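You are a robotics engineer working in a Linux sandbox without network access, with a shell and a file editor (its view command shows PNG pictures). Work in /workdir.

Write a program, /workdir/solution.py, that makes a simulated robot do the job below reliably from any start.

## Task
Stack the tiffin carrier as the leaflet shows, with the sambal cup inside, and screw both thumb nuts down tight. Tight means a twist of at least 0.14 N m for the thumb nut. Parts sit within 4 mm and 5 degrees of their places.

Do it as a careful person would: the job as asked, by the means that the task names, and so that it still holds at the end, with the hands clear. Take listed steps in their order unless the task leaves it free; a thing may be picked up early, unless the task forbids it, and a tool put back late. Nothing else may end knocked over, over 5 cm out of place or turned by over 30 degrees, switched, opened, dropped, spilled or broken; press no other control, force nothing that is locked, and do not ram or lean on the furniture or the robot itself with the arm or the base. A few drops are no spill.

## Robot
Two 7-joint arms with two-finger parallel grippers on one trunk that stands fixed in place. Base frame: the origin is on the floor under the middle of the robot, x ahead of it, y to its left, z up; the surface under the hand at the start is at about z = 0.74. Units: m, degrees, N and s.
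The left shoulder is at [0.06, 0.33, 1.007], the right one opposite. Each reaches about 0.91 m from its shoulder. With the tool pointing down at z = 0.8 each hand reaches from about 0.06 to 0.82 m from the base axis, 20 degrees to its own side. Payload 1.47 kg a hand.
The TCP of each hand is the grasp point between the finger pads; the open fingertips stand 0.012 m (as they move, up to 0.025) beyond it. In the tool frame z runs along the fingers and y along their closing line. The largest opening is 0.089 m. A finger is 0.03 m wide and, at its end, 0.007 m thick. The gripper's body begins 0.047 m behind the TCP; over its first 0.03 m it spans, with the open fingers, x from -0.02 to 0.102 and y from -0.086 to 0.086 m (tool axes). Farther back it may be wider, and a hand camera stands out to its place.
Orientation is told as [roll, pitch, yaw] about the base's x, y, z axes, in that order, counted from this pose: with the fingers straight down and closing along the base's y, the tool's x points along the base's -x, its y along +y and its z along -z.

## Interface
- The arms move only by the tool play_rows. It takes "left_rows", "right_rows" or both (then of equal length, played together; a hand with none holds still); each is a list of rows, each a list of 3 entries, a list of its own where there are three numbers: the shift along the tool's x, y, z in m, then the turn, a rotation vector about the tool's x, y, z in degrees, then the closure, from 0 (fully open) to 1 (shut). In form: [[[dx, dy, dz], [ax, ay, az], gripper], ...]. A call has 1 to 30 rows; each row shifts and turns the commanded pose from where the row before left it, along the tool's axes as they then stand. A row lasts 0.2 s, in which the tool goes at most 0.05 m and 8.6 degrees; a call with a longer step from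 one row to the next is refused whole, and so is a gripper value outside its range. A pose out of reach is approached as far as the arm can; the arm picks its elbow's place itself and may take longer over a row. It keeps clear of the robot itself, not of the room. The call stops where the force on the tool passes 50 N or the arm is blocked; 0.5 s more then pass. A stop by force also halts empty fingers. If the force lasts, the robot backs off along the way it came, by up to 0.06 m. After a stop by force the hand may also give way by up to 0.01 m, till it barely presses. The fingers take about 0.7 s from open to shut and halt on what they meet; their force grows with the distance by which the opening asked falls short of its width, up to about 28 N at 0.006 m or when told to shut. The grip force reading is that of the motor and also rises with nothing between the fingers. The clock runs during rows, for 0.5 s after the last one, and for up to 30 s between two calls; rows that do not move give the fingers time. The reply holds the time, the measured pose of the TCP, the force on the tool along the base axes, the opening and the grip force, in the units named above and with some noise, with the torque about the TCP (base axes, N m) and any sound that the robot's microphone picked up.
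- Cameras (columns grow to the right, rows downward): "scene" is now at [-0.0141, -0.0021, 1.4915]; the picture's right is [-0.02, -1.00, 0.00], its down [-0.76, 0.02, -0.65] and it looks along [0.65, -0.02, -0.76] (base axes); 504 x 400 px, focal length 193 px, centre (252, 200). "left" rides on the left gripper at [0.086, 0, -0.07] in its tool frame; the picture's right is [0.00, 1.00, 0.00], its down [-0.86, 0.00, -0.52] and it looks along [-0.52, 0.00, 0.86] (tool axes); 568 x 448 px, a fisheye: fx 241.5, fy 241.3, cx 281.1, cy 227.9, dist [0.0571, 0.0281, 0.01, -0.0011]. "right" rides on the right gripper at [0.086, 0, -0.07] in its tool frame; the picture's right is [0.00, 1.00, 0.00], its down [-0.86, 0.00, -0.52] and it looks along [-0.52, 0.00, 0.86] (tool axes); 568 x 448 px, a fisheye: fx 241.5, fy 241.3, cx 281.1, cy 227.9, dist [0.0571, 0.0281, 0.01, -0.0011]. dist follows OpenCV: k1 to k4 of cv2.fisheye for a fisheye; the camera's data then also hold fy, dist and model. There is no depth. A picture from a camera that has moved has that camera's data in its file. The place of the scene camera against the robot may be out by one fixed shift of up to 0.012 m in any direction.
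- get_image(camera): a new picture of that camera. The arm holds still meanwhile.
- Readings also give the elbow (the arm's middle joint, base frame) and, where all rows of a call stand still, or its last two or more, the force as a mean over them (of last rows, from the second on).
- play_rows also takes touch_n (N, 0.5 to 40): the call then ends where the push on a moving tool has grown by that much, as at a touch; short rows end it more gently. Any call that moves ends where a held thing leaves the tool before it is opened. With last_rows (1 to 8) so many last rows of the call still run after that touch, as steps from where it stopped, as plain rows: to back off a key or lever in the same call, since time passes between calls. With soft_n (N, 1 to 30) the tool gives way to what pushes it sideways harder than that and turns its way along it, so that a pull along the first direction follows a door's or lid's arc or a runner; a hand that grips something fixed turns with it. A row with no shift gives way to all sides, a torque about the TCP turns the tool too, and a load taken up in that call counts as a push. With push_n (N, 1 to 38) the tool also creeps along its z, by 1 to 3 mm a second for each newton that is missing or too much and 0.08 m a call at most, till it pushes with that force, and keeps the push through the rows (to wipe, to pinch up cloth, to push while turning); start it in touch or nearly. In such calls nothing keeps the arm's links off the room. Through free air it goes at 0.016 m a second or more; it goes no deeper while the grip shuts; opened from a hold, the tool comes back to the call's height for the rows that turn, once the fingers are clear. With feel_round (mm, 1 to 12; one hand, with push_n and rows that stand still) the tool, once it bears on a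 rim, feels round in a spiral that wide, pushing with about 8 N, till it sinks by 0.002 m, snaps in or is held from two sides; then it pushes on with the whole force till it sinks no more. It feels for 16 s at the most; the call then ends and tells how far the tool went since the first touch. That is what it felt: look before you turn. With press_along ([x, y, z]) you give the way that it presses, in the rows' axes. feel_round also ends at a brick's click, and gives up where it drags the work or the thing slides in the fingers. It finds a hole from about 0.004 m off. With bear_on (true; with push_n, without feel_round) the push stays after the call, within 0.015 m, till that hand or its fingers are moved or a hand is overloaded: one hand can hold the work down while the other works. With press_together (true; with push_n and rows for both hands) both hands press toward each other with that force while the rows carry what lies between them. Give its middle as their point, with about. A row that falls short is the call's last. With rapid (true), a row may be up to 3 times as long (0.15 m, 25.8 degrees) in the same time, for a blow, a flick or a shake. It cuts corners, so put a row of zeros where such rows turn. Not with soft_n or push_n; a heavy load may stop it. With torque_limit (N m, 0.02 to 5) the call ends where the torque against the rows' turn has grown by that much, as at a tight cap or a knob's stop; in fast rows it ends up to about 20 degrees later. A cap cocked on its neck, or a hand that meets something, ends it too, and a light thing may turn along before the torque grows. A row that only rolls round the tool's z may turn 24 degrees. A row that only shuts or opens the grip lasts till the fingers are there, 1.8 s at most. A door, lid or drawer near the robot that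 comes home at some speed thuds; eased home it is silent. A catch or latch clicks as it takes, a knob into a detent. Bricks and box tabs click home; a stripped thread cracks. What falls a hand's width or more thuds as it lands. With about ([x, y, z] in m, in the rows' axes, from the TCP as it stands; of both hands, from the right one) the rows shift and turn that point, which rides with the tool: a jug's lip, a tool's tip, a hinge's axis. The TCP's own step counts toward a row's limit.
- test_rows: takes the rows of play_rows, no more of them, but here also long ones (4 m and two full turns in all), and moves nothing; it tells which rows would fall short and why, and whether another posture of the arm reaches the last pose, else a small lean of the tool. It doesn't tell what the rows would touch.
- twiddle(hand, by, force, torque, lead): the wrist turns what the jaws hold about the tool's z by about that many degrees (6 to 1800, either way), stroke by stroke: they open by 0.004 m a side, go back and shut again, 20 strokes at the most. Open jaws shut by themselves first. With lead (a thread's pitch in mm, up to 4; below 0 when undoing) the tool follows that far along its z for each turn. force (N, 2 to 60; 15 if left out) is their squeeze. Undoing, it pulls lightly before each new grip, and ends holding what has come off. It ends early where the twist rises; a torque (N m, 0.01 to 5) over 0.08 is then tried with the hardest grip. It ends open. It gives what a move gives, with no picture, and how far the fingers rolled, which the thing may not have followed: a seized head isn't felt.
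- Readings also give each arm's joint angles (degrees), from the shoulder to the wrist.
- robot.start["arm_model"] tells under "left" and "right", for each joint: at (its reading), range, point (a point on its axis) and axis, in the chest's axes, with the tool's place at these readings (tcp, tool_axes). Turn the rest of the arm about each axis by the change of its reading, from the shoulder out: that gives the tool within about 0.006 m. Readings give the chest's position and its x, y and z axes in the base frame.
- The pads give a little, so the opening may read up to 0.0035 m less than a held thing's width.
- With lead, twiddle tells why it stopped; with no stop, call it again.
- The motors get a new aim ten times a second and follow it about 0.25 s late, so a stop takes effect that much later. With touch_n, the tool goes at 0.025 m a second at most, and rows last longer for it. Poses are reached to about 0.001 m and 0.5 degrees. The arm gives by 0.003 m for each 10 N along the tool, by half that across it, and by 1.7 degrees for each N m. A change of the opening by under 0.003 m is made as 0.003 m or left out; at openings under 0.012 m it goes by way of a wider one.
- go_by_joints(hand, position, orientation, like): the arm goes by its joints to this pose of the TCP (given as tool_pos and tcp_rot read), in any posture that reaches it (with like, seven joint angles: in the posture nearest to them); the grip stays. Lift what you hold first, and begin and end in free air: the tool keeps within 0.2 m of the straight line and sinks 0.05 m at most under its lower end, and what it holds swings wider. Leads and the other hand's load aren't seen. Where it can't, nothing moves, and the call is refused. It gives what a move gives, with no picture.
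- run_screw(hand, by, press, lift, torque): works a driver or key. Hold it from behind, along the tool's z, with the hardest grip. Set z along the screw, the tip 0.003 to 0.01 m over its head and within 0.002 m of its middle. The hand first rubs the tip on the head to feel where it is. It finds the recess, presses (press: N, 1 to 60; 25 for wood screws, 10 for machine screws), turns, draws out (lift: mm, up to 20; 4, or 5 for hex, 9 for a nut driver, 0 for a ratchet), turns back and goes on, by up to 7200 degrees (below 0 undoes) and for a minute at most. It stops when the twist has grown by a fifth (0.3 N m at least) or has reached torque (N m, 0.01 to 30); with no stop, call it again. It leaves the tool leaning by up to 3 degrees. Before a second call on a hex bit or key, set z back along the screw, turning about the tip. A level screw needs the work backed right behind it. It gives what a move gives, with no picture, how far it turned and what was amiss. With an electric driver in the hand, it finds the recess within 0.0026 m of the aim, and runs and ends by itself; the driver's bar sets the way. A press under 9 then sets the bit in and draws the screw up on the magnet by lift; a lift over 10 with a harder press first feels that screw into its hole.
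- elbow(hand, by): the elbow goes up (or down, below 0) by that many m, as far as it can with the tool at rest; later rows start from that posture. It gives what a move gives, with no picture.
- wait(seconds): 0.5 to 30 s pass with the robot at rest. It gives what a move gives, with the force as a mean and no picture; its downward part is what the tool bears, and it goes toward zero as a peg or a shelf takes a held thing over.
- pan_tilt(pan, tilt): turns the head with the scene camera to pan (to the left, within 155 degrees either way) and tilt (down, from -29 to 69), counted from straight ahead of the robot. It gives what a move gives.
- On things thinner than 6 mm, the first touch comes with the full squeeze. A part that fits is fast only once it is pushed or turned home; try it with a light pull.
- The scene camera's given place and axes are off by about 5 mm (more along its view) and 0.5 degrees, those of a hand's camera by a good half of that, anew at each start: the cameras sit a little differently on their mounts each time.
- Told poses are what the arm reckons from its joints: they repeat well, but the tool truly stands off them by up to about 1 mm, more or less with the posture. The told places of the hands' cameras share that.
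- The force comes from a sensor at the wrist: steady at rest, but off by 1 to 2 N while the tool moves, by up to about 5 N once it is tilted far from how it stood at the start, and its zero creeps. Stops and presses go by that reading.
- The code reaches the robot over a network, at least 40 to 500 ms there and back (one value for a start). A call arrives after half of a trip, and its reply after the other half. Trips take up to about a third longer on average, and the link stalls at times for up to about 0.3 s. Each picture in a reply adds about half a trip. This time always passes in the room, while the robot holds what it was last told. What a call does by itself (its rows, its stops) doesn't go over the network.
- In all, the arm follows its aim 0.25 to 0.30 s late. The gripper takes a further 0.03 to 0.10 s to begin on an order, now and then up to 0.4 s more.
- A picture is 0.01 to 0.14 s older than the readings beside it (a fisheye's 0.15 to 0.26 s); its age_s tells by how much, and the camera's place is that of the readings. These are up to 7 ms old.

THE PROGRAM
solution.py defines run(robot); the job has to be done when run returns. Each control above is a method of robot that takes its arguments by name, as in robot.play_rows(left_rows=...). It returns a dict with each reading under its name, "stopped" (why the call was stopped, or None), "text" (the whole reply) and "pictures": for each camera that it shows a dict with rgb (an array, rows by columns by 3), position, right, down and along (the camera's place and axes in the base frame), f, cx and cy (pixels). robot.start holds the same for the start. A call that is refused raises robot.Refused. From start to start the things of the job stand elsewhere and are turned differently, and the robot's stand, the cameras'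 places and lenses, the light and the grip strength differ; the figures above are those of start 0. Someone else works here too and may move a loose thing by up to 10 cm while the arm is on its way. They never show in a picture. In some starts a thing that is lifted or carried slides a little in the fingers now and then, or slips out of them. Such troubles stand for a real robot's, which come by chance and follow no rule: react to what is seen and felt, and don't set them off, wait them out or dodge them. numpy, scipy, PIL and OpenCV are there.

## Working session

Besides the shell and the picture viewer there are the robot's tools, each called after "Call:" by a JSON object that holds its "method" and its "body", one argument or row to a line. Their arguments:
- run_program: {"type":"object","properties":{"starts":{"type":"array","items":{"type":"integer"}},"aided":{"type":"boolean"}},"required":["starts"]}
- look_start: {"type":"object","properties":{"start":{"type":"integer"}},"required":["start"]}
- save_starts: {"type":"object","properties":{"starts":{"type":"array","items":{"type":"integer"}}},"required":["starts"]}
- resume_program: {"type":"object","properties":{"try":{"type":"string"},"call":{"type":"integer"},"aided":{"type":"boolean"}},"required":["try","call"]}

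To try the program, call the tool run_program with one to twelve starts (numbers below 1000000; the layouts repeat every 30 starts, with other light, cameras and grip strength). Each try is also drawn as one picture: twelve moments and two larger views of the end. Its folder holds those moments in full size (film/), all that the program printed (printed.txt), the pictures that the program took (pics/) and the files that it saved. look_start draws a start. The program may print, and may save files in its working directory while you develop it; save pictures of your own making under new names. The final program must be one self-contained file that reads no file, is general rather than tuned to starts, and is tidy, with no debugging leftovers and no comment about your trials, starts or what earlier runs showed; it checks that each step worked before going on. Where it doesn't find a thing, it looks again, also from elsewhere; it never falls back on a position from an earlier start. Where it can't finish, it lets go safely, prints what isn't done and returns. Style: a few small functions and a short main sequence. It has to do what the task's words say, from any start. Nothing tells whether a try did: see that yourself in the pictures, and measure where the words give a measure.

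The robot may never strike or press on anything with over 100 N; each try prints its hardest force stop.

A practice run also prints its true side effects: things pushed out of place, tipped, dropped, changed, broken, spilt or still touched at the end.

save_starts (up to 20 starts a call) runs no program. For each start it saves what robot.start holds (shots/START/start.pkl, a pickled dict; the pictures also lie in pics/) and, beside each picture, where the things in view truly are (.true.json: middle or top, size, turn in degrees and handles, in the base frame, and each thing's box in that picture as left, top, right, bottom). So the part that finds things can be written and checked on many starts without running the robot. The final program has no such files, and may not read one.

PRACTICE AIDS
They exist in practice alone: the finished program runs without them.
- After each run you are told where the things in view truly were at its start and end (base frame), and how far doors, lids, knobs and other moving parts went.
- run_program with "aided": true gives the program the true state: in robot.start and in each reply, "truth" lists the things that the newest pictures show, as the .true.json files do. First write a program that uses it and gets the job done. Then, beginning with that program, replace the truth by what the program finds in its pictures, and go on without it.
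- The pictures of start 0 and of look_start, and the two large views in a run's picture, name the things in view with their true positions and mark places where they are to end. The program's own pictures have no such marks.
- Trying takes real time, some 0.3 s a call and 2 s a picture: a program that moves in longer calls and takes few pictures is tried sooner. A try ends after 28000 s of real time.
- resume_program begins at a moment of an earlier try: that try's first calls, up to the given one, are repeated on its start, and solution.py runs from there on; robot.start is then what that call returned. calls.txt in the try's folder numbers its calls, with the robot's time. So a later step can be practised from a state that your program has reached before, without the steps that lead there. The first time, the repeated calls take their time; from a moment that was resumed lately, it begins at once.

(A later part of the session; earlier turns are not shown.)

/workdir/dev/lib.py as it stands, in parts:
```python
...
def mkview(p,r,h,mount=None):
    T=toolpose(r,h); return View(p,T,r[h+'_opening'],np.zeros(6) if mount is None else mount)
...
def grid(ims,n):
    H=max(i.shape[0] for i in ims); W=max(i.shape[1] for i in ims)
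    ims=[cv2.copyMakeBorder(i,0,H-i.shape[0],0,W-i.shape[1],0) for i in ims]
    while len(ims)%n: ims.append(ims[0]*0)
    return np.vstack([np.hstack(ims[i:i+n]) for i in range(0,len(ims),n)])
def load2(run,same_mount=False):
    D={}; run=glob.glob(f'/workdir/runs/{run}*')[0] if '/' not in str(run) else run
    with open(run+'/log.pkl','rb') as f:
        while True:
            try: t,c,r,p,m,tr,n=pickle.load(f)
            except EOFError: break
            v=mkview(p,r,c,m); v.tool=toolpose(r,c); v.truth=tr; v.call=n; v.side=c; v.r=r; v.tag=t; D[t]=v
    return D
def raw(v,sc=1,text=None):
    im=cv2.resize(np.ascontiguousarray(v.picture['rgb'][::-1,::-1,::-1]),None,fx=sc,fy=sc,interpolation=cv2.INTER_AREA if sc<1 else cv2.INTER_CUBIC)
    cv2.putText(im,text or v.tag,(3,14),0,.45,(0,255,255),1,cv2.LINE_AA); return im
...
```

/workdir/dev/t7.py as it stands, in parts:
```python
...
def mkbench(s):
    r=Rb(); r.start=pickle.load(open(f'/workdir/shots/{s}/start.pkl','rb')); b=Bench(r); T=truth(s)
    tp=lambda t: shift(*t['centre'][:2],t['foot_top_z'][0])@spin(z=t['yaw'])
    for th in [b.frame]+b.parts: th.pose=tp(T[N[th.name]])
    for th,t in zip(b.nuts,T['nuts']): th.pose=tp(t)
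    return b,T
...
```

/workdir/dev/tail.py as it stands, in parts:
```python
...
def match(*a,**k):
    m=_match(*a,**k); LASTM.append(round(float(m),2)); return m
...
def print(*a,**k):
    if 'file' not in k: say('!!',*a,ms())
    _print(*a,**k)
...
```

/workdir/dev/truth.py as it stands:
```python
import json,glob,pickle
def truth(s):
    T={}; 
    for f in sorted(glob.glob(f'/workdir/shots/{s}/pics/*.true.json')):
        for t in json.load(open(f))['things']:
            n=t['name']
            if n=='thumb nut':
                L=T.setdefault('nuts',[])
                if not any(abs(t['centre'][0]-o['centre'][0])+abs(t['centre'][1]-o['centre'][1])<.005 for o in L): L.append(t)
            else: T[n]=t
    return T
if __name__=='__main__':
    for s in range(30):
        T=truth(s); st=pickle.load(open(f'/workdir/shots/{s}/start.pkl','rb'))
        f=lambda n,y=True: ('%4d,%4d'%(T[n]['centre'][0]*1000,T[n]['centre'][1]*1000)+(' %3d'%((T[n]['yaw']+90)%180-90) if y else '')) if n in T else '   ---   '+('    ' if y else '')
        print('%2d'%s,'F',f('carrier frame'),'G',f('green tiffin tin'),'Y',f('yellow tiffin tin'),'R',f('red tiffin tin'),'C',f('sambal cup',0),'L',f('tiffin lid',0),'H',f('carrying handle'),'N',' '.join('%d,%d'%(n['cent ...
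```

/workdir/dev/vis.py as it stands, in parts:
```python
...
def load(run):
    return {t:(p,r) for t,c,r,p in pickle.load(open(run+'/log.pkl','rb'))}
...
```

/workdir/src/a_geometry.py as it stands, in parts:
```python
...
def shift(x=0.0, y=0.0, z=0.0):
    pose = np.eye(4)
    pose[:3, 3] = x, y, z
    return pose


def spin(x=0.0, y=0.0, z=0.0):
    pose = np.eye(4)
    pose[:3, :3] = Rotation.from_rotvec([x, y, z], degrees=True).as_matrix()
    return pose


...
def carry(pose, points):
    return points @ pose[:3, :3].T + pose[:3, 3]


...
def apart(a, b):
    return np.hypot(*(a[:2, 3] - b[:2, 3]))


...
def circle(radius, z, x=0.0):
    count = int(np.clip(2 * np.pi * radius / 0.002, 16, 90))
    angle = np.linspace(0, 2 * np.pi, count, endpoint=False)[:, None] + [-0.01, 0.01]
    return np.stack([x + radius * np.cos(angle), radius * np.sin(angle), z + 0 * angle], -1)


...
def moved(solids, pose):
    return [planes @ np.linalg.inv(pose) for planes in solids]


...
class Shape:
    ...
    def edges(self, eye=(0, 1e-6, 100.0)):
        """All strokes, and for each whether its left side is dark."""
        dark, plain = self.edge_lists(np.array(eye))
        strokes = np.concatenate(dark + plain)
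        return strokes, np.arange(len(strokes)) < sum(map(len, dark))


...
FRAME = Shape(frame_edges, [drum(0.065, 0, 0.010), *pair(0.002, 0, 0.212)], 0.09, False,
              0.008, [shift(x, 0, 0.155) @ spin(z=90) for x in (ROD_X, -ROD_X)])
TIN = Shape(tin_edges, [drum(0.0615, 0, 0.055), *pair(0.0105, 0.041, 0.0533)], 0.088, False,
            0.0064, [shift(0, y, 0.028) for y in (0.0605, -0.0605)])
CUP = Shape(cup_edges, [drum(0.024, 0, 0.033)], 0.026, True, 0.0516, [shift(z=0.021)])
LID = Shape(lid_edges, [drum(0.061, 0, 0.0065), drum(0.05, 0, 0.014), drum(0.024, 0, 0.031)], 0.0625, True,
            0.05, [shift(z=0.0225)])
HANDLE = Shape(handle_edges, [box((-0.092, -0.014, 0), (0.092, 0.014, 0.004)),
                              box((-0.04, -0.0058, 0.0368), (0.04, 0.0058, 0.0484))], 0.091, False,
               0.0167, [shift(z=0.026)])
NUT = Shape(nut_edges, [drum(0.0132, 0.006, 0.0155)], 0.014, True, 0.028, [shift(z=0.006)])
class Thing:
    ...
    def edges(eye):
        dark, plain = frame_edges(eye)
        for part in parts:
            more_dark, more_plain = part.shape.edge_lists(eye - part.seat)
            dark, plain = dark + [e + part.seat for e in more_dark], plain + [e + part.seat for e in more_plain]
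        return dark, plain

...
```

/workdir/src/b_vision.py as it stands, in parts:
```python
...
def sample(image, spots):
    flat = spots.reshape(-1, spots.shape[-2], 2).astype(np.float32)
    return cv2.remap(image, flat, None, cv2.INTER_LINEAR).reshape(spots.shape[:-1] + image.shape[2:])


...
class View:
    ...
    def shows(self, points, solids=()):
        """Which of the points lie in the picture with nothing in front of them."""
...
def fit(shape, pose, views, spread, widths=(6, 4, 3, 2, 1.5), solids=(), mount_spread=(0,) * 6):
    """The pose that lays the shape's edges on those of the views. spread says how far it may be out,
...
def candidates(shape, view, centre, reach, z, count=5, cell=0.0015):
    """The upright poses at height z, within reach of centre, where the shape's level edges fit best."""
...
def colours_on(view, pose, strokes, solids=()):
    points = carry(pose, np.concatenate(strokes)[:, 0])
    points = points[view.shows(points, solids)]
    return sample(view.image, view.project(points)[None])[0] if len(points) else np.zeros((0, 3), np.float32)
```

Call:
{"method": "run_program", "body": {
  "starts": [1,21,6],
  "aided": true
}}

```text
start 1: the program ran to its end; ended at 144 s after 52 calls; force stops 0; side effects: none; picture: runs/011_start1/film.png
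truly, at the start (base frame, m): carrier frame middle [0.586, -0.065, 0.847], turned 20.0 degrees; green tiffin tin middle [0.634, -0.421, 0.773], turned 4.0 degrees; yellow tiffin tin middle [0.605, 0.286, 0.773], turned 0.0 degrees; red tiffin tin middle [0.605, 0.136, 0.773], turned 0.0 degrees; sambal cup middle [0.485, 0.212, 0.761], turned 180.0 degrees; tiffin lid middle [0.648, -0.276, 0.76], turned -176.0 degrees; carrying handle middle [0.503, -0.343, 0.769], turned -86.0 degrees; thumb nut middle [0.475, 0.297, 0.752], turned 180.0 degrees; thumb nut middle [0.475, 0.127, 0.752], turned 180.0 degrees; beige tray middle [0.57, 0.212, 0.747], turned -90.0 degrees; cream tray middle [0.599, -0.355, 0.747], turned -86.0 degrees
truly, at the end (base frame, m): carrier frame middle [0.586, -0.065, 0.847], turned 20.0 degrees; green tiffin tin middle [0.634, -0.421, 0.773], turned 4.0 degrees; yellow tiffin tin middle [0.605, 0.286, 0.773], turned 0.0 degrees; red tiffin tin middle [0.605, 0.136, 0.773], turned 0.0 degrees; sambal cup middle [0.485, 0.212, 0.761], turned 180.0 degrees; tiffin lid middle [0.648, -0.276, 0.76], turned -176.0 degrees; carrying handle middle [0.503, -0.343, 0.769], turned -86.0 degrees; thumb nut middle [0.475, 0.297, 0.752], turned 180.0 degrees; thumb nut middle [0.475, 0.127, 0.752], turned 180.0 degrees; hall door lever middle [0.089, 0.572, 1.021], turned to -0.0 degrees (shut 0.0, open 40.0); cream tray middle [0.599, -0.355, 0.747], turned -86.0 degrees; beige tray middle [0.57, 0.212, 0.747], turned -90.0 degrees
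truly, parts that move: hall door lever turns from 0 (shut) to 40 (open) degrees: -0 at the start, -0 to -0 on the way, -0 at the end
Not done: cannot find the green tin, red tin

start 21: the program ran to its end; ended at 122 s after 51 calls; force stops 0; side effects: none; picture: runs/011_start21/film.png
truly, at the start (base frame, m): carrier frame middle [0.757, -0.014, 0.847], turned 131.0 degrees; green tiffin tin middle [0.76, -0.368, 0.773], turned 0.0 degrees; yellow tiffin tin middle [0.76, 0.348, 0.773], turned -3.0 degrees; red tiffin tin middle [0.752, 0.198, 0.773], turned -3.0 degrees; sambal cup middle [0.636, 0.279, 0.761], turned 177.0 degrees; tiffin lid middle [0.755, -0.228, 0.76], turned -91.0 degrees; carrying handle middle [0.635, -0.28, 0.769], turned -90.0 degrees; thumb nut middle [0.63, 0.365, 0.752], turned 177.0 degrees; thumb nut middle [0.602, 0.148, 0.752], turned 79.0 degrees
truly, at the end (base frame, m): carrier frame middle [0.757, -0.014, 0.847], turned 131.0 degrees; green tiffin tin middle [0.76, -0.368, 0.773], turned 0.0 degrees; yellow tiffin tin middle [0.76, 0.348, 0.773], turned -3.0 degrees; red tiffin tin middle [0.752, 0.198, 0.773], turned -3.0 degrees; sambal cup middle [0.636, 0.279, 0.761], turned 177.0 degrees; tiffin lid middle [0.755, -0.228, 0.76], turned -91.0 degrees; carrying handle middle [0.635, -0.28, 0.769], turned -90.0 degrees; thumb nut middle [0.63, 0.365, 0.752], turned 177.0 degrees; thumb nut middle [0.602, 0.148, 0.752], turned 79.0 degrees; hall door lever middle [0.239, 0.622, 1.021], turned to -0.0 degrees (shut 0.0, open 40.0)
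truly, parts that move: hall door lever turns from 0 (shut) to 40 (open) degrees: -0 at the start, -0 to -0 on the way, -0 at the end
Not done: cannot find the green tin

start 6: the program ran to its end; ended at 66 s after 23 calls; force stops 0; side effects: none; picture: runs/011_start6/film.png
truly, at the start (base frame, m): carrier frame middle [0.645, -0.113, 0.847], turned -139.0 degrees; green tiffin tin middle [0.71, -0.468, 0.773], turned 0.0 degrees; yellow tiffin tin middle [0.715, 0.245, 0.773], turned 0.0 degrees; red tiffin tin middle [0.715, 0.095, 0.773], turned 0.0 degrees; sambal cup middle [0.595, 0.17, 0.761], turned 180.0 degrees; tiffin lid middle [0.735, -0.325, 0.76], turned 180.0 degrees; carrying handle middle [0.585, -0.38, 0.769], turned -90.0 degrees; thumb nut middle [0.555, 0.337, 0.748], turned -103.0 degrees; thumb nut middle [0.585, 0.085, 0.752], turned 180.0 degrees
truly, at the end (base frame, m): carrier frame middle [0.645, -0.113, 0.847], turned -139.0 degrees; green tiffin tin middle [0.71, -0.468, 0.773], turned 0.0 degrees; yellow tiffin tin middle [0.715, 0.245, 0.773], turned 0.0 degrees; red tiffin tin middle [0.715, 0.095, 0.773], turned 0.0 degrees; sambal cup middle [0.595, 0.17, 0.761], turned 180.0 degrees; tiffin lid middle [0.735, -0.325, 0.76], turned 180.0 degrees; carrying handle middle [0.585, -0.38, 0.769], turned -90.0 degrees; thumb nut middle [0.555, 0.337, 0.748], turned -103.0 degrees; thumb nut middle [0.585, 0.085, 0.752], turned 180.0 degrees; cream tray middle [0.68, -0.4, 0.747], turned -90.0 degrees
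Not done: stopped in row 8 (left hand): the arm was blocked; the commanded pose is now the measured one
```

```bash
cd /workdir; for s in 1 21 6; do echo == $s; cut -c1-130 runs/011_start$s/dev.txt | head -24; done; grep -v "^ *|" runs/011_start6/trace.txt | cut -c1-290 | sed 's/T=\[[^]]*\]//; s/g=[^ ]*//' | tail -16
```

```text
== 1
#6  see frame 0search True (587.1 -66.6 746.3 y20.1 t0.0) err(1.1 -1.6 6.3 y0.1) [0.7, 0.15, 0.1, 0.2, 0.17]
#6  see handle 0search True (795.3 479.6 742.4 y42.5 t0.0) err(292.3 822.6 -1.6 y-51.5) [0.43, 0.32, 0.18, 0.29, 0.27]
#6  see green tin 0search False   []
#6  see yellow tin 0search False   []
#6  see red tin 0search False   []
#6  see lid 0search True (603.6 137.0 743.9 y-0.0 t0.0) err(-44.4 413.0 -0.1 y0.0) [0.49, 0.27, 0.2, 0.3]
#6  see sambal cup 0search True (484.4 214.0 742.5 y-0.0 t0.0) err(-0.6 2.0 -1.5 y0.0) [0.69, 0.41, 0.24, 0.39]
#6  see first thumb nut 0search True (476.1 124.2 743.8 y-0.0 t0.0) err(1.1 -2.8 -0.2 y0.0) [0.87, 0.78]
#6  see second thumb nut 0search True (476.9 298.0 742.3 y-0.0 t0.0) err(1.9 1.0 -1.7 y0.0) [0.78]
#11  see green tin 1search False   []
#11  see yellow tin 1search False   []
#11  see red tin 1search False   []
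#16  see green tin 2search False   [0.12]
#16  see yellow tin 2search False   []
#16  see red tin 2search False   []
#21  see green tin 3search False   []
#21  see yellow tin 3search False   []
#21  see red tin 3search False   []
#26  see green tin 4search False   []
#26  see yellow tin 4search False   []
#26  see red tin 4search False   []
#31  see green tin 5search False   []
#31  see yellow tin 5search False   []
#31  see red tin 5search False   []
== 21
#5  see frame 0search True (762.5 -13.7 742.8 y130.8 t0.0) err(5.5 0.3 2.8 y-0.2) [0.75, 0.03, 0.12, 0.04, 0.16]
#5  see handle 0search False   [0.35, 0.4, 0.29, 0.21, 0.29]
#5  see green tin 0search False   []
#5  see yellow tin 0search True (764.4 348.5 746.8 y177.0 t0.0) err(4.4 0.5 2.8 y-0.0) [0.74]
#5  see red tin 0search True (755.7 198.7 747.3 y176.9 t0.0) err(3.7 0.7 3.3 y-0.1) [0.81]
#5  see lid 0search True (803.7 406.9 743.6 y-0.0 t0.0) err(48.7 634.9 -0.4 y0.0) [0.3, 0.56]
#5  see sambal cup 0search True (641.7 280.5 743.6 y-0.0 t0.0) err(5.7 1.5 -0.4 y0.0) [0.62, 0.26, 0.28]
#5  see first thumb nut 0search True (636.6 366.5 743.1 y-0.0 t0.0) err(6.6 1.5 -0.9 y0.0) [0.85]
#5  see second thumb nut 0search False   []
#10  see handle 1search True (636.5 -279.0 744.4 y90.0 t0.0) err(1.5 1.0 0.4 y0.0) [0.8, 0.41, 0.36, 0.27, 0.25]
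#10  see green tin 1search False   []
#10  see second thumb nut 1search False   [0.06, 0.12]
#15  see green tin 2search False   []
#15  see second thumb nut 2search False   []
#20  see green tin 3search False   []
#20  see second thumb nut 3search False   []
#25  see green tin 4search False   []
#25  see second thumb nut 4search True (605.4 144.2 743.1 y-0.0 t0.0) err(3.4 -3.8 -0.9 y0.0) [0.57]
#30  see green tin 5search False   []
#35  see green tin 6search False   []
#40  see green tin 7search False   []
#45  see green tin 8search False   []
#50  see green tin 9search False   []
#50 !! Not done: cannot find the green tin []
== 6
#5  see frame 0search True (649.1 -112.4 738.5 y41.1 t0.0) err(4.1 0.6 -1.5 y0.1) [0.76, 0.13, 0.06, 0.21, 0.11]
#5  see handle 0search False   [0.24, 0.26, 0.22, 0.27, 0.21]
#5  see green tin 0search False   []
#5  see yellow tin 0search True (717.9 244.4 742.6 y0.2 t0.0) err(2.9 -0.6 -1.4 y0.2) [0.83, 0.79]
#5  see red tin 0search False   []
#5  see lid 0search True (711.5 98.2 741.8 y-0.0 t0.0) err(-23.5 423.2 -2.2 y0.0) [0.45, 0.28, 0.1]
#5  see sambal cup 0search True (598.0 169.5 743.4 y-0.0 t0.0) err(3.0 -0.5 -0.6 y0.0) [0.85, 0.22, 0.27]
#5  see first thumb nut 0search True (557.8 333.8 742.7 y-0.0 t0.0) err(2.8 -3.2 2.7 y0.0) [0.73]
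#5  see second thumb nut 0search False   []
#10  see handle 1search True (586.9 -382.3 743.4 y90.2 t0.0) err(1.9 -2.3 -0.6 y0.2) [0.66, 0.26, 0.27, 0.32, 0.3]
#10  see green tin 1search False   []
#10  see red tin 1search False   []
#10  see second thumb nut 1search True (586.4 79.0 743.0 y-0.0 t0.0) err(1.4 -6.0 -1.0 y0.0) [0.77, 0.32, 0.12, 0.11]
#15  see green tin 2search False   []
#15  see red tin 2search False   []
#20  see green tin 3search False   []
#20  see red tin 3search False   []
#22 !! Not done: stopped in row 8 (left hand): the arm was blocked; the commanded pose is now the measured one []
8 play_rows r n=1 {} t=27.5 p=[0.4639, -0.2099, 1.0261] r=[-0.1, 30.7, -163.4] F=[-0.3, 0.6, -1.0]  o=0.0888  J=[27.9, -32.6, -10.9, 148.4, -11.1, 33.4, 8.1] e=[-0.0359, -0.392, 1.282] 
9 wait r n=0 {'seconds': 0.5} t=28.7 p=[0.4639, -0.21, 1.0261] r=[-0.1, 30.7, -163.4] F=[-0.3, 0.7, -1.2]  o=0.0888  J=[27.9, -32.6, -10.9, 148.4, -11.1, 33.4, 8.1] e=[-0.037, -0.3919, 1.282] 
10 get_image {'camera': 'right'}
11 play_rows r n=9 {} t=36.1 p=[0.3594, -0.3607, 1.0501] r=[0.3, 0.4, -125.5] F=[-0.1, 0.2, 0.0]  o=0.0888  J=[33.3, -41.7, -27.8, 134.2, -18.2, 83.8, -40.8] e=[-0.0599, -0.438, 1.257] 
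12 play_rows l n=12 {} t=39.2 p=[0.4825, 0.3943, 1.0263] r=[-0.2, 31.0, -171.4] F=[0.1, -0.1, -0.2]  o=0.0888  J=[-23.2, -31.7, 14.0, 147.6, 13.7, 32.8, -10.0] e=[-0.0369, 0.275, 1.2831] 
13 play_rows l n=1 {} t=40.1 p=[0.4824, 0.3943, 1.0265] r=[-0.3, 31.1, -171.5] F=[0.0, -0.2, -0.1]  o=0.0888  J=[-23.1, -31.8, 13.9, 147.7, 13.7, 32.7, -10.2] e=[-0.0369, 0.275, 1.2831] 
14 wait l n=0 {'seconds': 0.5} t=41.3 p=[0.4824, 0.3943, 1.0265] r=[-0.3, 31.1, -171.5] F=[0.1, -0.2, -0.1]  o=0.0888  J=[-23.1, -31.8, 13.9, 147.7, 13.7, 32.8, -10.2] e=[-0.0369, 0.275, 1.2831] 
15 get_image {'camera': 'left'}
16 play_rows l n=12 {} t=48.7 p=[0.3596, 0.3596, 1.0496] r=[-0.1, 0.1, 125.5] F=[0.1, 0.0, -0.2]  o=0.0888  J=[-8.4, -35.3, 2.0, 134.8, 1.2, 80.3, -61.4] e=[-0.0649, 0.3101, 1.2761] 
17 play_rows r n=12 {} t=51.8 p=[0.483, -0.3935, 1.0239] r=[0.1, 30.7, 171.1] F=[-0.1, 0.7, -0.3]  o=0.0888  J=[12.5, -32.2, -20.0, 147.2, -20.5, 33.9, 15.5] e=[-0.0481, -0.3719, 1.2809] 
18 play_rows r n=1 {} t=52.7 p=[0.4828, -0.3938, 1.0241] r=[0.1, 30.8, 171.2] F=[-0.2, 0.5, -0.3]  o=0.0888  J=[12.5, -32.3, -20.0, 147.3, -20.6, 33.9, 15.5] e=[-0.0481, -0.373, 1.2809] 
19 wait r n=0 {'seconds': 0.5} t=53.9 p=[0.4828, -0.3938, 1.0241] r=[0.1, 30.8, 171.2] F=[-0.1, 0.7, -0.4]  o=0.0888  J=[12.5, -32.3, -20.0, 147.3, -20.6, 33.9, 15.5] e=[-0.0481, -0.373, 1.2809] 
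20 get_image {'camera': 'right'}
21 play_rows r n=12 {} t=60.8 p=[0.3604, -0.3603, 1.0508] r=[0.1, 0.3, -125.6] F=[0.3, -0.1, 0.0]  o=0.0888  J=[33.3, -41.2, -27.8, 133.8, -17.8, 84.0, -40.8] e=[-0.059, -0.437, 1.258] 
22 play_rows l n=8 {} t=63.3 p=[0.6537, 0.3324, 1.0279] r=[0.3, 28.7, 108.0] F=[0.1, 0.2, -0.1]  o=0.0888  J=[-5.9, 18.9, -5.8, 87.3, 31.9, 73.2, -92.6] e=[0.203, 0.3501, 1.2672] stopped in row 8 (left hand): the arm was blocked; the commanded pose is now the mea
23 play_rows l n=8 {} t=65.7 p=[0.3586, 0.3603, 1.0495] r=[-0.4, 0.1, 126.0] F=[-0.2, -0.1, 0.0]  o=0.0888  J=[-5.8, -35.7, 0.0, 135.2, -0.1, 80.1, -59.8] e=[-0.0681, 0.317, 1.2759] 
```

```bash
cd /workdir; python3 - <<'E'
import sys; sys.path.insert(0,'dev')
from lib import *
ims=[]
for s in (1,21,6):
    D=load2(f'011_start{s}'); ims+=[raw(v,.75,f'{s} {k}') for k,v in list(D.items())[:2]]
cv2.imwrite('view/a.png',grid(ims[0::2]+ims[1::2],3))
E
```

```text
(no output)
```

View /workdir/view/a.png

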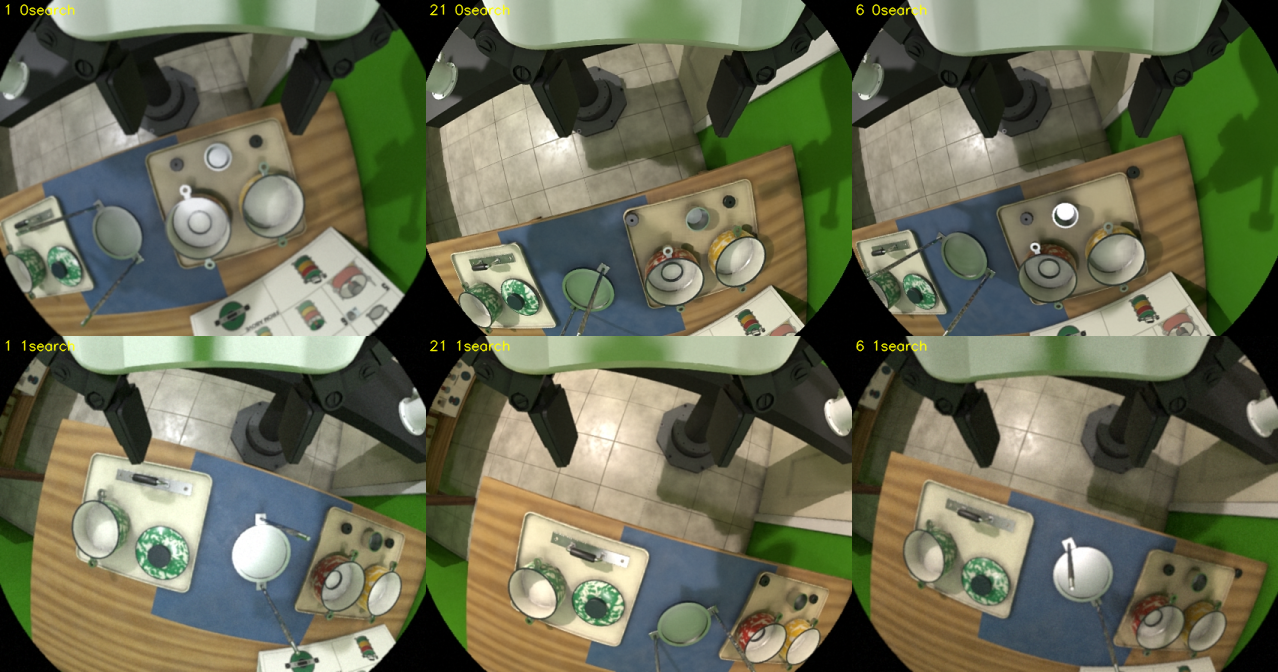

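```bash
cd /workdir; ls runs/011_start6/film; tail -4 runs/011_start6/calls.txt; python3 - <<'E'
import sys; sys.path.insert(0,'dev')
from lib import *
from truth import truth
fs=sorted(glob.glob('runs/011_start6/film/*'))
im=cv2.imread(fs[-2]); print(fs[-2],im.shape)
D=load2('011_start6'); 
cv2.imwrite('view/a.png',grid([cv2.resize(im,(568,int(568*im.shape[0]/im.shape[1]))),raw(D['2search'])],2))
for s in range(30):
    T=truth(s); o=[(k,v['centre']) for k,v in T.items() if k not in ('nuts',) and not any(w in k for w in ('tin','cup','tray','handle','frame','lid'))]
    print(s,round((T['red tiffin tin']['centre'][1]+T['tiffin lid']['centre'][1])/2,3),o)
E
```

```text
00_0s.png
01_10s.png
02_10s.png
03_24s.png
04_36s.png
05_41s.png
06_41s.png
07_49s.png
08_54s.png
09_61s.png
10_61s.png
11_66s.png
20 54.0 s get_image
21 60.8 s play_rows
22 63.3 s play_rows
23 65.7 s play_rows
runs/011_start6/film/10_61s.png (400, 640, 3)
0 -0.072 []
1 -0.07 []
2 0.032 []
3 -0.065 []
4 -0.07 []
5 -0.011 []
6 -0.115 []
7 -0.017 []
8 0.085 [('hall door lever', [0.189, 0.722, 1.021]), ('hall door', [-0.1, 0.722, 0.999])]
9 -0.014 [('hall door lever', [0.189, 0.622, 1.021])]
10 0.029 []
11 0.031 []
12 -0.066 []
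13 -0.016 []
14 -0.068 []
15 -0.068 []
16 0.086 []
17 -0.015 [('hall door lever', [0.189, 0.622, 1.021])]
18 0.082 []
19 0.03 []
20 0.085 []
21 -0.015 []
22 0.033 []
23 0.029 []
24 0.083 []
25 -0.013 []
26 -0.064 []
27 -0.017 []
28 -0.117 [('tiffin leaflet', [0.853, 0.142, 0.873])]
29 -0.013 []
```

View /workdir/view/a.png

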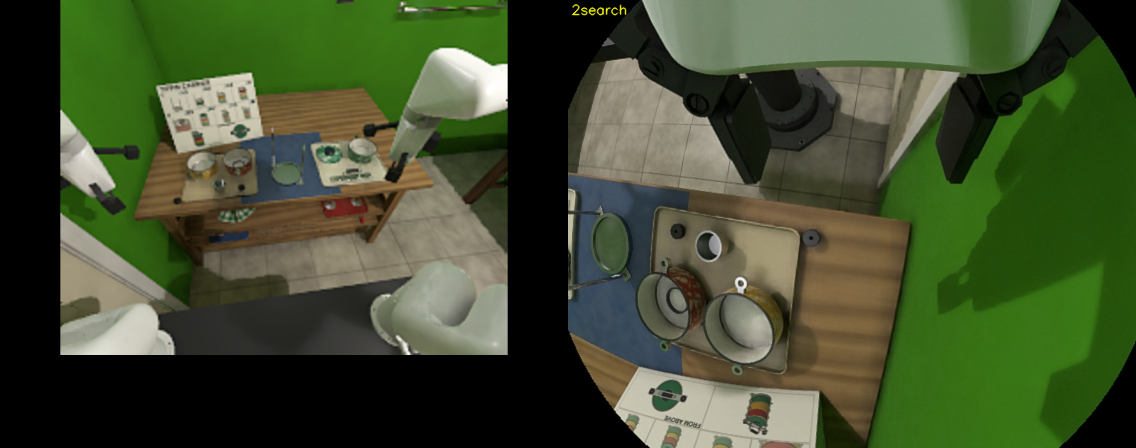

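```bash
cd /workdir/dev; cat > t8.py <<'E'
from lib import *
from truth import truth
for s in (1,21,6):
    D=load2(f'011_start{s}'); T=truth(s)
    for k,v in list(D.items())[:5]:
        o=f'{s} {k[:1]}'
        for n in ('green','yellow','red'):
            t=T[n+' tiffin tin']; p=fit(TIN,shift(*t['centre'][:2],.744)@spin(z=t['yaw']),[v],[.004,.004,.002,0,0,2])
            so=moved(TIN.solids,p)
            for m in ('green','yellow','red'):
                if m!=n: u=T[m+' tiffin tin']; so+=moved(TIN.solids,shift(*u['centre'][:2],.744)@spin(z=u['yaw']))
            c=colours_on(v,p,[circle(.0618,z) for z in (.02,.028,.036,.044)],so)
            if len(c)<5: o+=f' | {n[0]} none'+' '*38; continue
            h=np.angle(c@np.exp(2j*np.pi*np.arange(3)/3),deg=True); sat=np.ptp(c,axis=1)/c.max(1); top=sat>=np.percentile(sat,70)
            o+=' | %s m%.2f n%3d sat %.2f %.2f hue %4.0f %4.0f %4.0f'%(n[0],match(TIN,p,[v]),len(c),np.median(sat),np.percentile(sat,85),*np.percentile(h[top],[20,50,80]))
        print(o)
E
python3 t8.py
```

```text
1 0 | g m0.00 n 73 sat 0.28 0.33 hue  110  117  118 | y m0.74 n 98 sat 0.36 0.44 hue   45   45   46 | r m0.59 n105 sat 0.27 0.38 hue   34   39   44
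1 1 | g m0.68 n128 sat 0.21 0.27 hue  100  106  116 | y m0.75 n113 sat 0.48 0.65 hue   43   45   46 | r m0.67 n132 sat 0.41 0.56 hue   13   18   23
1 2 | g none                                       | y m0.58 n 98 sat 0.39 0.49 hue   49   52   57 | r m0.62 n125 sat 0.47 0.60 hue   18   20   24
1 3 | g m0.79 n 88 sat 0.12 0.15 hue   84   95  103 | y none                                       | r m0.57 n144 sat 0.41 0.60 hue    8   13   19
1 4 | g none                                       | y m0.55 n 62 sat 0.08 0.18 hue   52   54   58 | r m0.67 n120 sat 0.43 0.51 hue   22   27   36
21 0 | g m0.06 n109 sat 0.32 0.39 hue  110  114  118 | y m0.74 n118 sat 0.53 0.68 hue   43   43   44 | r m0.81 n116 sat 0.48 0.57 hue   18   24   29
21 1 | g m0.71 n122 sat 0.28 0.33 hue   86   93   97 | y m0.00 n 79 sat 0.57 0.73 hue   40   41   41 | r m0.65 n132 sat 0.53 0.71 hue    8   12   16
21 2 | g none                                       | y m0.79 n109 sat 0.52 0.65 hue   44   47   50 | r m0.77 n110 sat 0.53 0.67 hue   18   19   23
21 3 | g m0.79 n110 sat 0.24 0.28 hue   82   91  100 | y none                                       | r m0.00 n 27 sat 0.53 0.68 hue    7    8    9
21 4 | g none                                       | y m0.75 n 84 sat 0.30 0.36 hue   43   43   44 | r m0.68 n 96 sat 0.42 0.50 hue   33   38   41
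6 0 | g none                                       | y m0.83 n110 sat 0.53 0.60 hue   42   44   49 | r m0.79 n111 sat 0.44 0.62 hue   25   28   33
6 1 | g m0.62 n120 sat 0.29 0.36 hue   90   96  105 | y m0.64 n110 sat 0.60 0.76 hue   41   42   43 | r m0.54 n121 sat 0.55 0.68 hue   13   16   19
6 2 | g none                                       | y m0.82 n112 sat 0.55 0.68 hue   46   48   51 | r m0.69 n128 sat 0.52 0.69 hue   19   22   26
6 3 | g m0.67 n113 sat 0.23 0.26 hue   69   75   82 | y none                                       | r m0.48 n144 sat 0.49 0.72 hue   13   16   20
```

```bash
cd /workdir/dev; cat > t9.py <<'E'
from lib import *
from truth import truth
from multiprocessing import Pool
SH={'carrier frame':FRAME,'green tiffin tin':TIN,'yellow tiffin tin':TIN,'red tiffin tin':TIN,'tiffin lid':LID,'carrying handle':HANDLE,'sambal cup':CUP}
tp=lambda t: shift(*t['centre'][:2],t['foot_top_z'][0])@spin(z=t['yaw'])
def views():
    for s in (1,21,6):
        for k,v in load2(f'011_start{s}').items(): yield s,k,v
    for s in range(30):
        st=pickle.load(open(f'/workdir/shots/{s}/start.pkl','rb'))
        for h in ('left','right'): yield s,h,mkview(st['pictures'][h],st,h)
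V=list(views())
def job(i):
    s,k,v=V[i]; T=truth(s); th=[(sh,tp(T[n])) for n,sh in SH.items()]+[(NUT,tp(t)) for t in T['nuts']]; out=[]
    order=[FRAME,TIN,LID,HANDLE,CUP,NUT]
    for j,sh in enumerate(order):
        so=[p for a,b in th if order.index(a)<j for p in moved(a.solids,b)]
        c=np.array([.65,np.clip(v.told[1,3],-.2,.2)]); got=[]
        for p in candidates(sh,v,c,.33,.743,8 if sh is NUT else 5):
            p=fit(sh,p,[v],[.004,.004,.002,0,0,0 if sh.is_round else 3],solids=so); m=match(sh,p,[v],so)
            d=[apart(p,b) if a is sh else 9 for a,b in th]; r=0
            if sh is NUT:
                top,ar=(colours_on(v,p,[circle(*q)],so) for q in ((.009,.016),(.028,0))); r=np.median(top)/np.median(ar) if len(top) and len(ar) else 9
            ok=min(d)<.018
            if ok: got.append(int(np.argmin(d)))
            out.append((j,ok,m,r,s,k,*p[:2,3]))
        for n,(a,b) in enumerate(th):
            if a is sh and n not in got and abs(b[:2,3]-c).max()<.32:
                al=[p for q,(a2,b2) in enumerate(th) if q!=n for p in moved(a2.solids,b2)]
                pts=carry(b,sh.edges()[0][:,0]); vis=v.shows(pts,al).mean()
                if vis>.9: out.append((j,None,0,0,s,k,*b[:2,3]))
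    return out
if __name__=='__main__':
    with Pool(2) as p: R=sum(p.map(job,range(len(V))),[])
    pickle.dump(R,open('det.pkl','wb'))
    for j,n in enumerate('frame tin lid handle cup nut'.split()):
        t=np.array([r[2] for r in R if r[0]==j and r[1]==True]); f=sorted([r for r in R if r[0]==j and r[1]==False],key=lambda r:-r[2])
        print(n,'true',len(t),np.percentile(t,[0,5,25,50,90]).round(2),'missed',[(r[4],r[5]) for r in R if r[0]==j and r[1] is None])
        print('    false',[(round(r[2],2),round(r[3],1),r[4],r[5][:2],round(r[6],2),round(r[7],2)) for r in f[:7]])
    print('nut ratio',np.percentile([r[3] for r in R if r[0]==5 and r[1]==True],[0,50,80,90,95,100]))
E
time python3 t9.py 2>&1 | sed 's/np.float64//g; s/np.float32//g'
```

```text
frame true 79 [0.36 0.46 0.57 0.61 0.7 ] missed []
    false [((0.57), 0, 18, 'ri', (0.7), (-0.3)), ((0.54), 0, 21, 'le', (0.81), (0.36)), ((0.54), 0, 6, 'le', (0.63), (-0.1)), ((0.5), 0, 19, 'ri', (0.65), (-0.34)), ((0.44), 0, 24, 'ri', (0.71), (-0.3)), ((0.41), 0, 21, '9s', (0.76), (-0.23)), ((0.4), 0, 14, 'ri', (0.68), (-0.13))]
tin true 133 [0.37 0.52 0.6  0.66 0.75] missed []
    false [((0.63), 0, 20, 'le', (0.57), (0.11)), ((0.53), 0, 25, 'le', (0.57), (0.02)), ((0.52), 0, 12, 'le', (0.57), (-0.03)), ((0.51), 0, 23, 'le', (0.63), (0.05)), ((0.51), 0, 21, '0s', (0.73), (0.01)), ((0.49), 0, 29, 'le', (0.61), (0.04)), ((0.46), 0, 21, '7s', (0.75), (-0.02))]
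lid true 47 [0.15 0.53 0.67 0.73 0.78] missed []
    false [((0.83), 0, 14, 'le', (0.71), (0.15)), ((0.82), 0, 13, 'le', (0.7), (0.35)), ((0.81), 0, 1, '4s', (0.6), (0.15)), ((0.81), 0, 25, 'le', (0.66), (0.21)), ((0.81), 0, 0, 'le', (0.59), (0.14)), ((0.81), 0, 3, 'le', (0.71), (0.16)), ((0.8), 0, 17, 'le', (0.69), (0.2))]
handle true 43 [0.39 0.56 0.63 0.67 0.77] missed []
    false [((0.52), 0, 4, 'le', (0.43), (-0.14)), ((0.51), 0, 7, 'le', (0.43), (0.08)), ((0.5), 0, 7, 'le', (0.43), (0.11)), ((0.5), 0, 6, '2s', (0.5), (0.08)), ((0.5), 0, 1, '3s', (0.5), (-0.33)), ((0.49), 0, 6, '2s', (0.5), (0.06)), ((0.48), 0, 7, 'le', (0.43), (0.14))]
cup true 44 [0.5  0.6  0.66 0.74 0.82] missed []
    false [((0.73), 0, 26, 'le', (0.84), (0.06)), ((0.71), 0, 1, 'le', (0.82), (0.14)), ((0.65), 0, 9, 'ri', (0.73), (-0.23)), ((0.64), 0, 13, 'le', (0.89), (0.13)), ((0.64), 0, 22, 'ri', (0.69), (-0.18)), ((0.63), 0, 20, 'le', (0.68), (-0.12)), ((0.61), 0, 26, 'ri', (0.81), (-0.0))]
nut true 110 [0.31 0.56 0.74 0.8  0.84] missed []
    false [((0.42), (0.6), 1, '4s', (0.94), (0.4)), ((0.42), (0.8), 6, '3s', (0.58), (-0.46)), ((0.39), (0.7), 22, 'ri', (0.67), (-0.22)), ((0.38), (0.5), 8, 'le', (0.57), (0.39)), ((0.37), (0.6), 9, 'ri', (0.71), (-0.27)), ((0.37), (0.9), 21, '7s', (0.64), (-0.35)), ((0.36), (0.9), 25, 'ri', (0.53), (-0.2))]
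nut ratio [0.216  0.3662 0.5527 0.6817 0.7483 1.0962]
real	6m58.516s
user	9m42.671s
sys	2m58.927s
```

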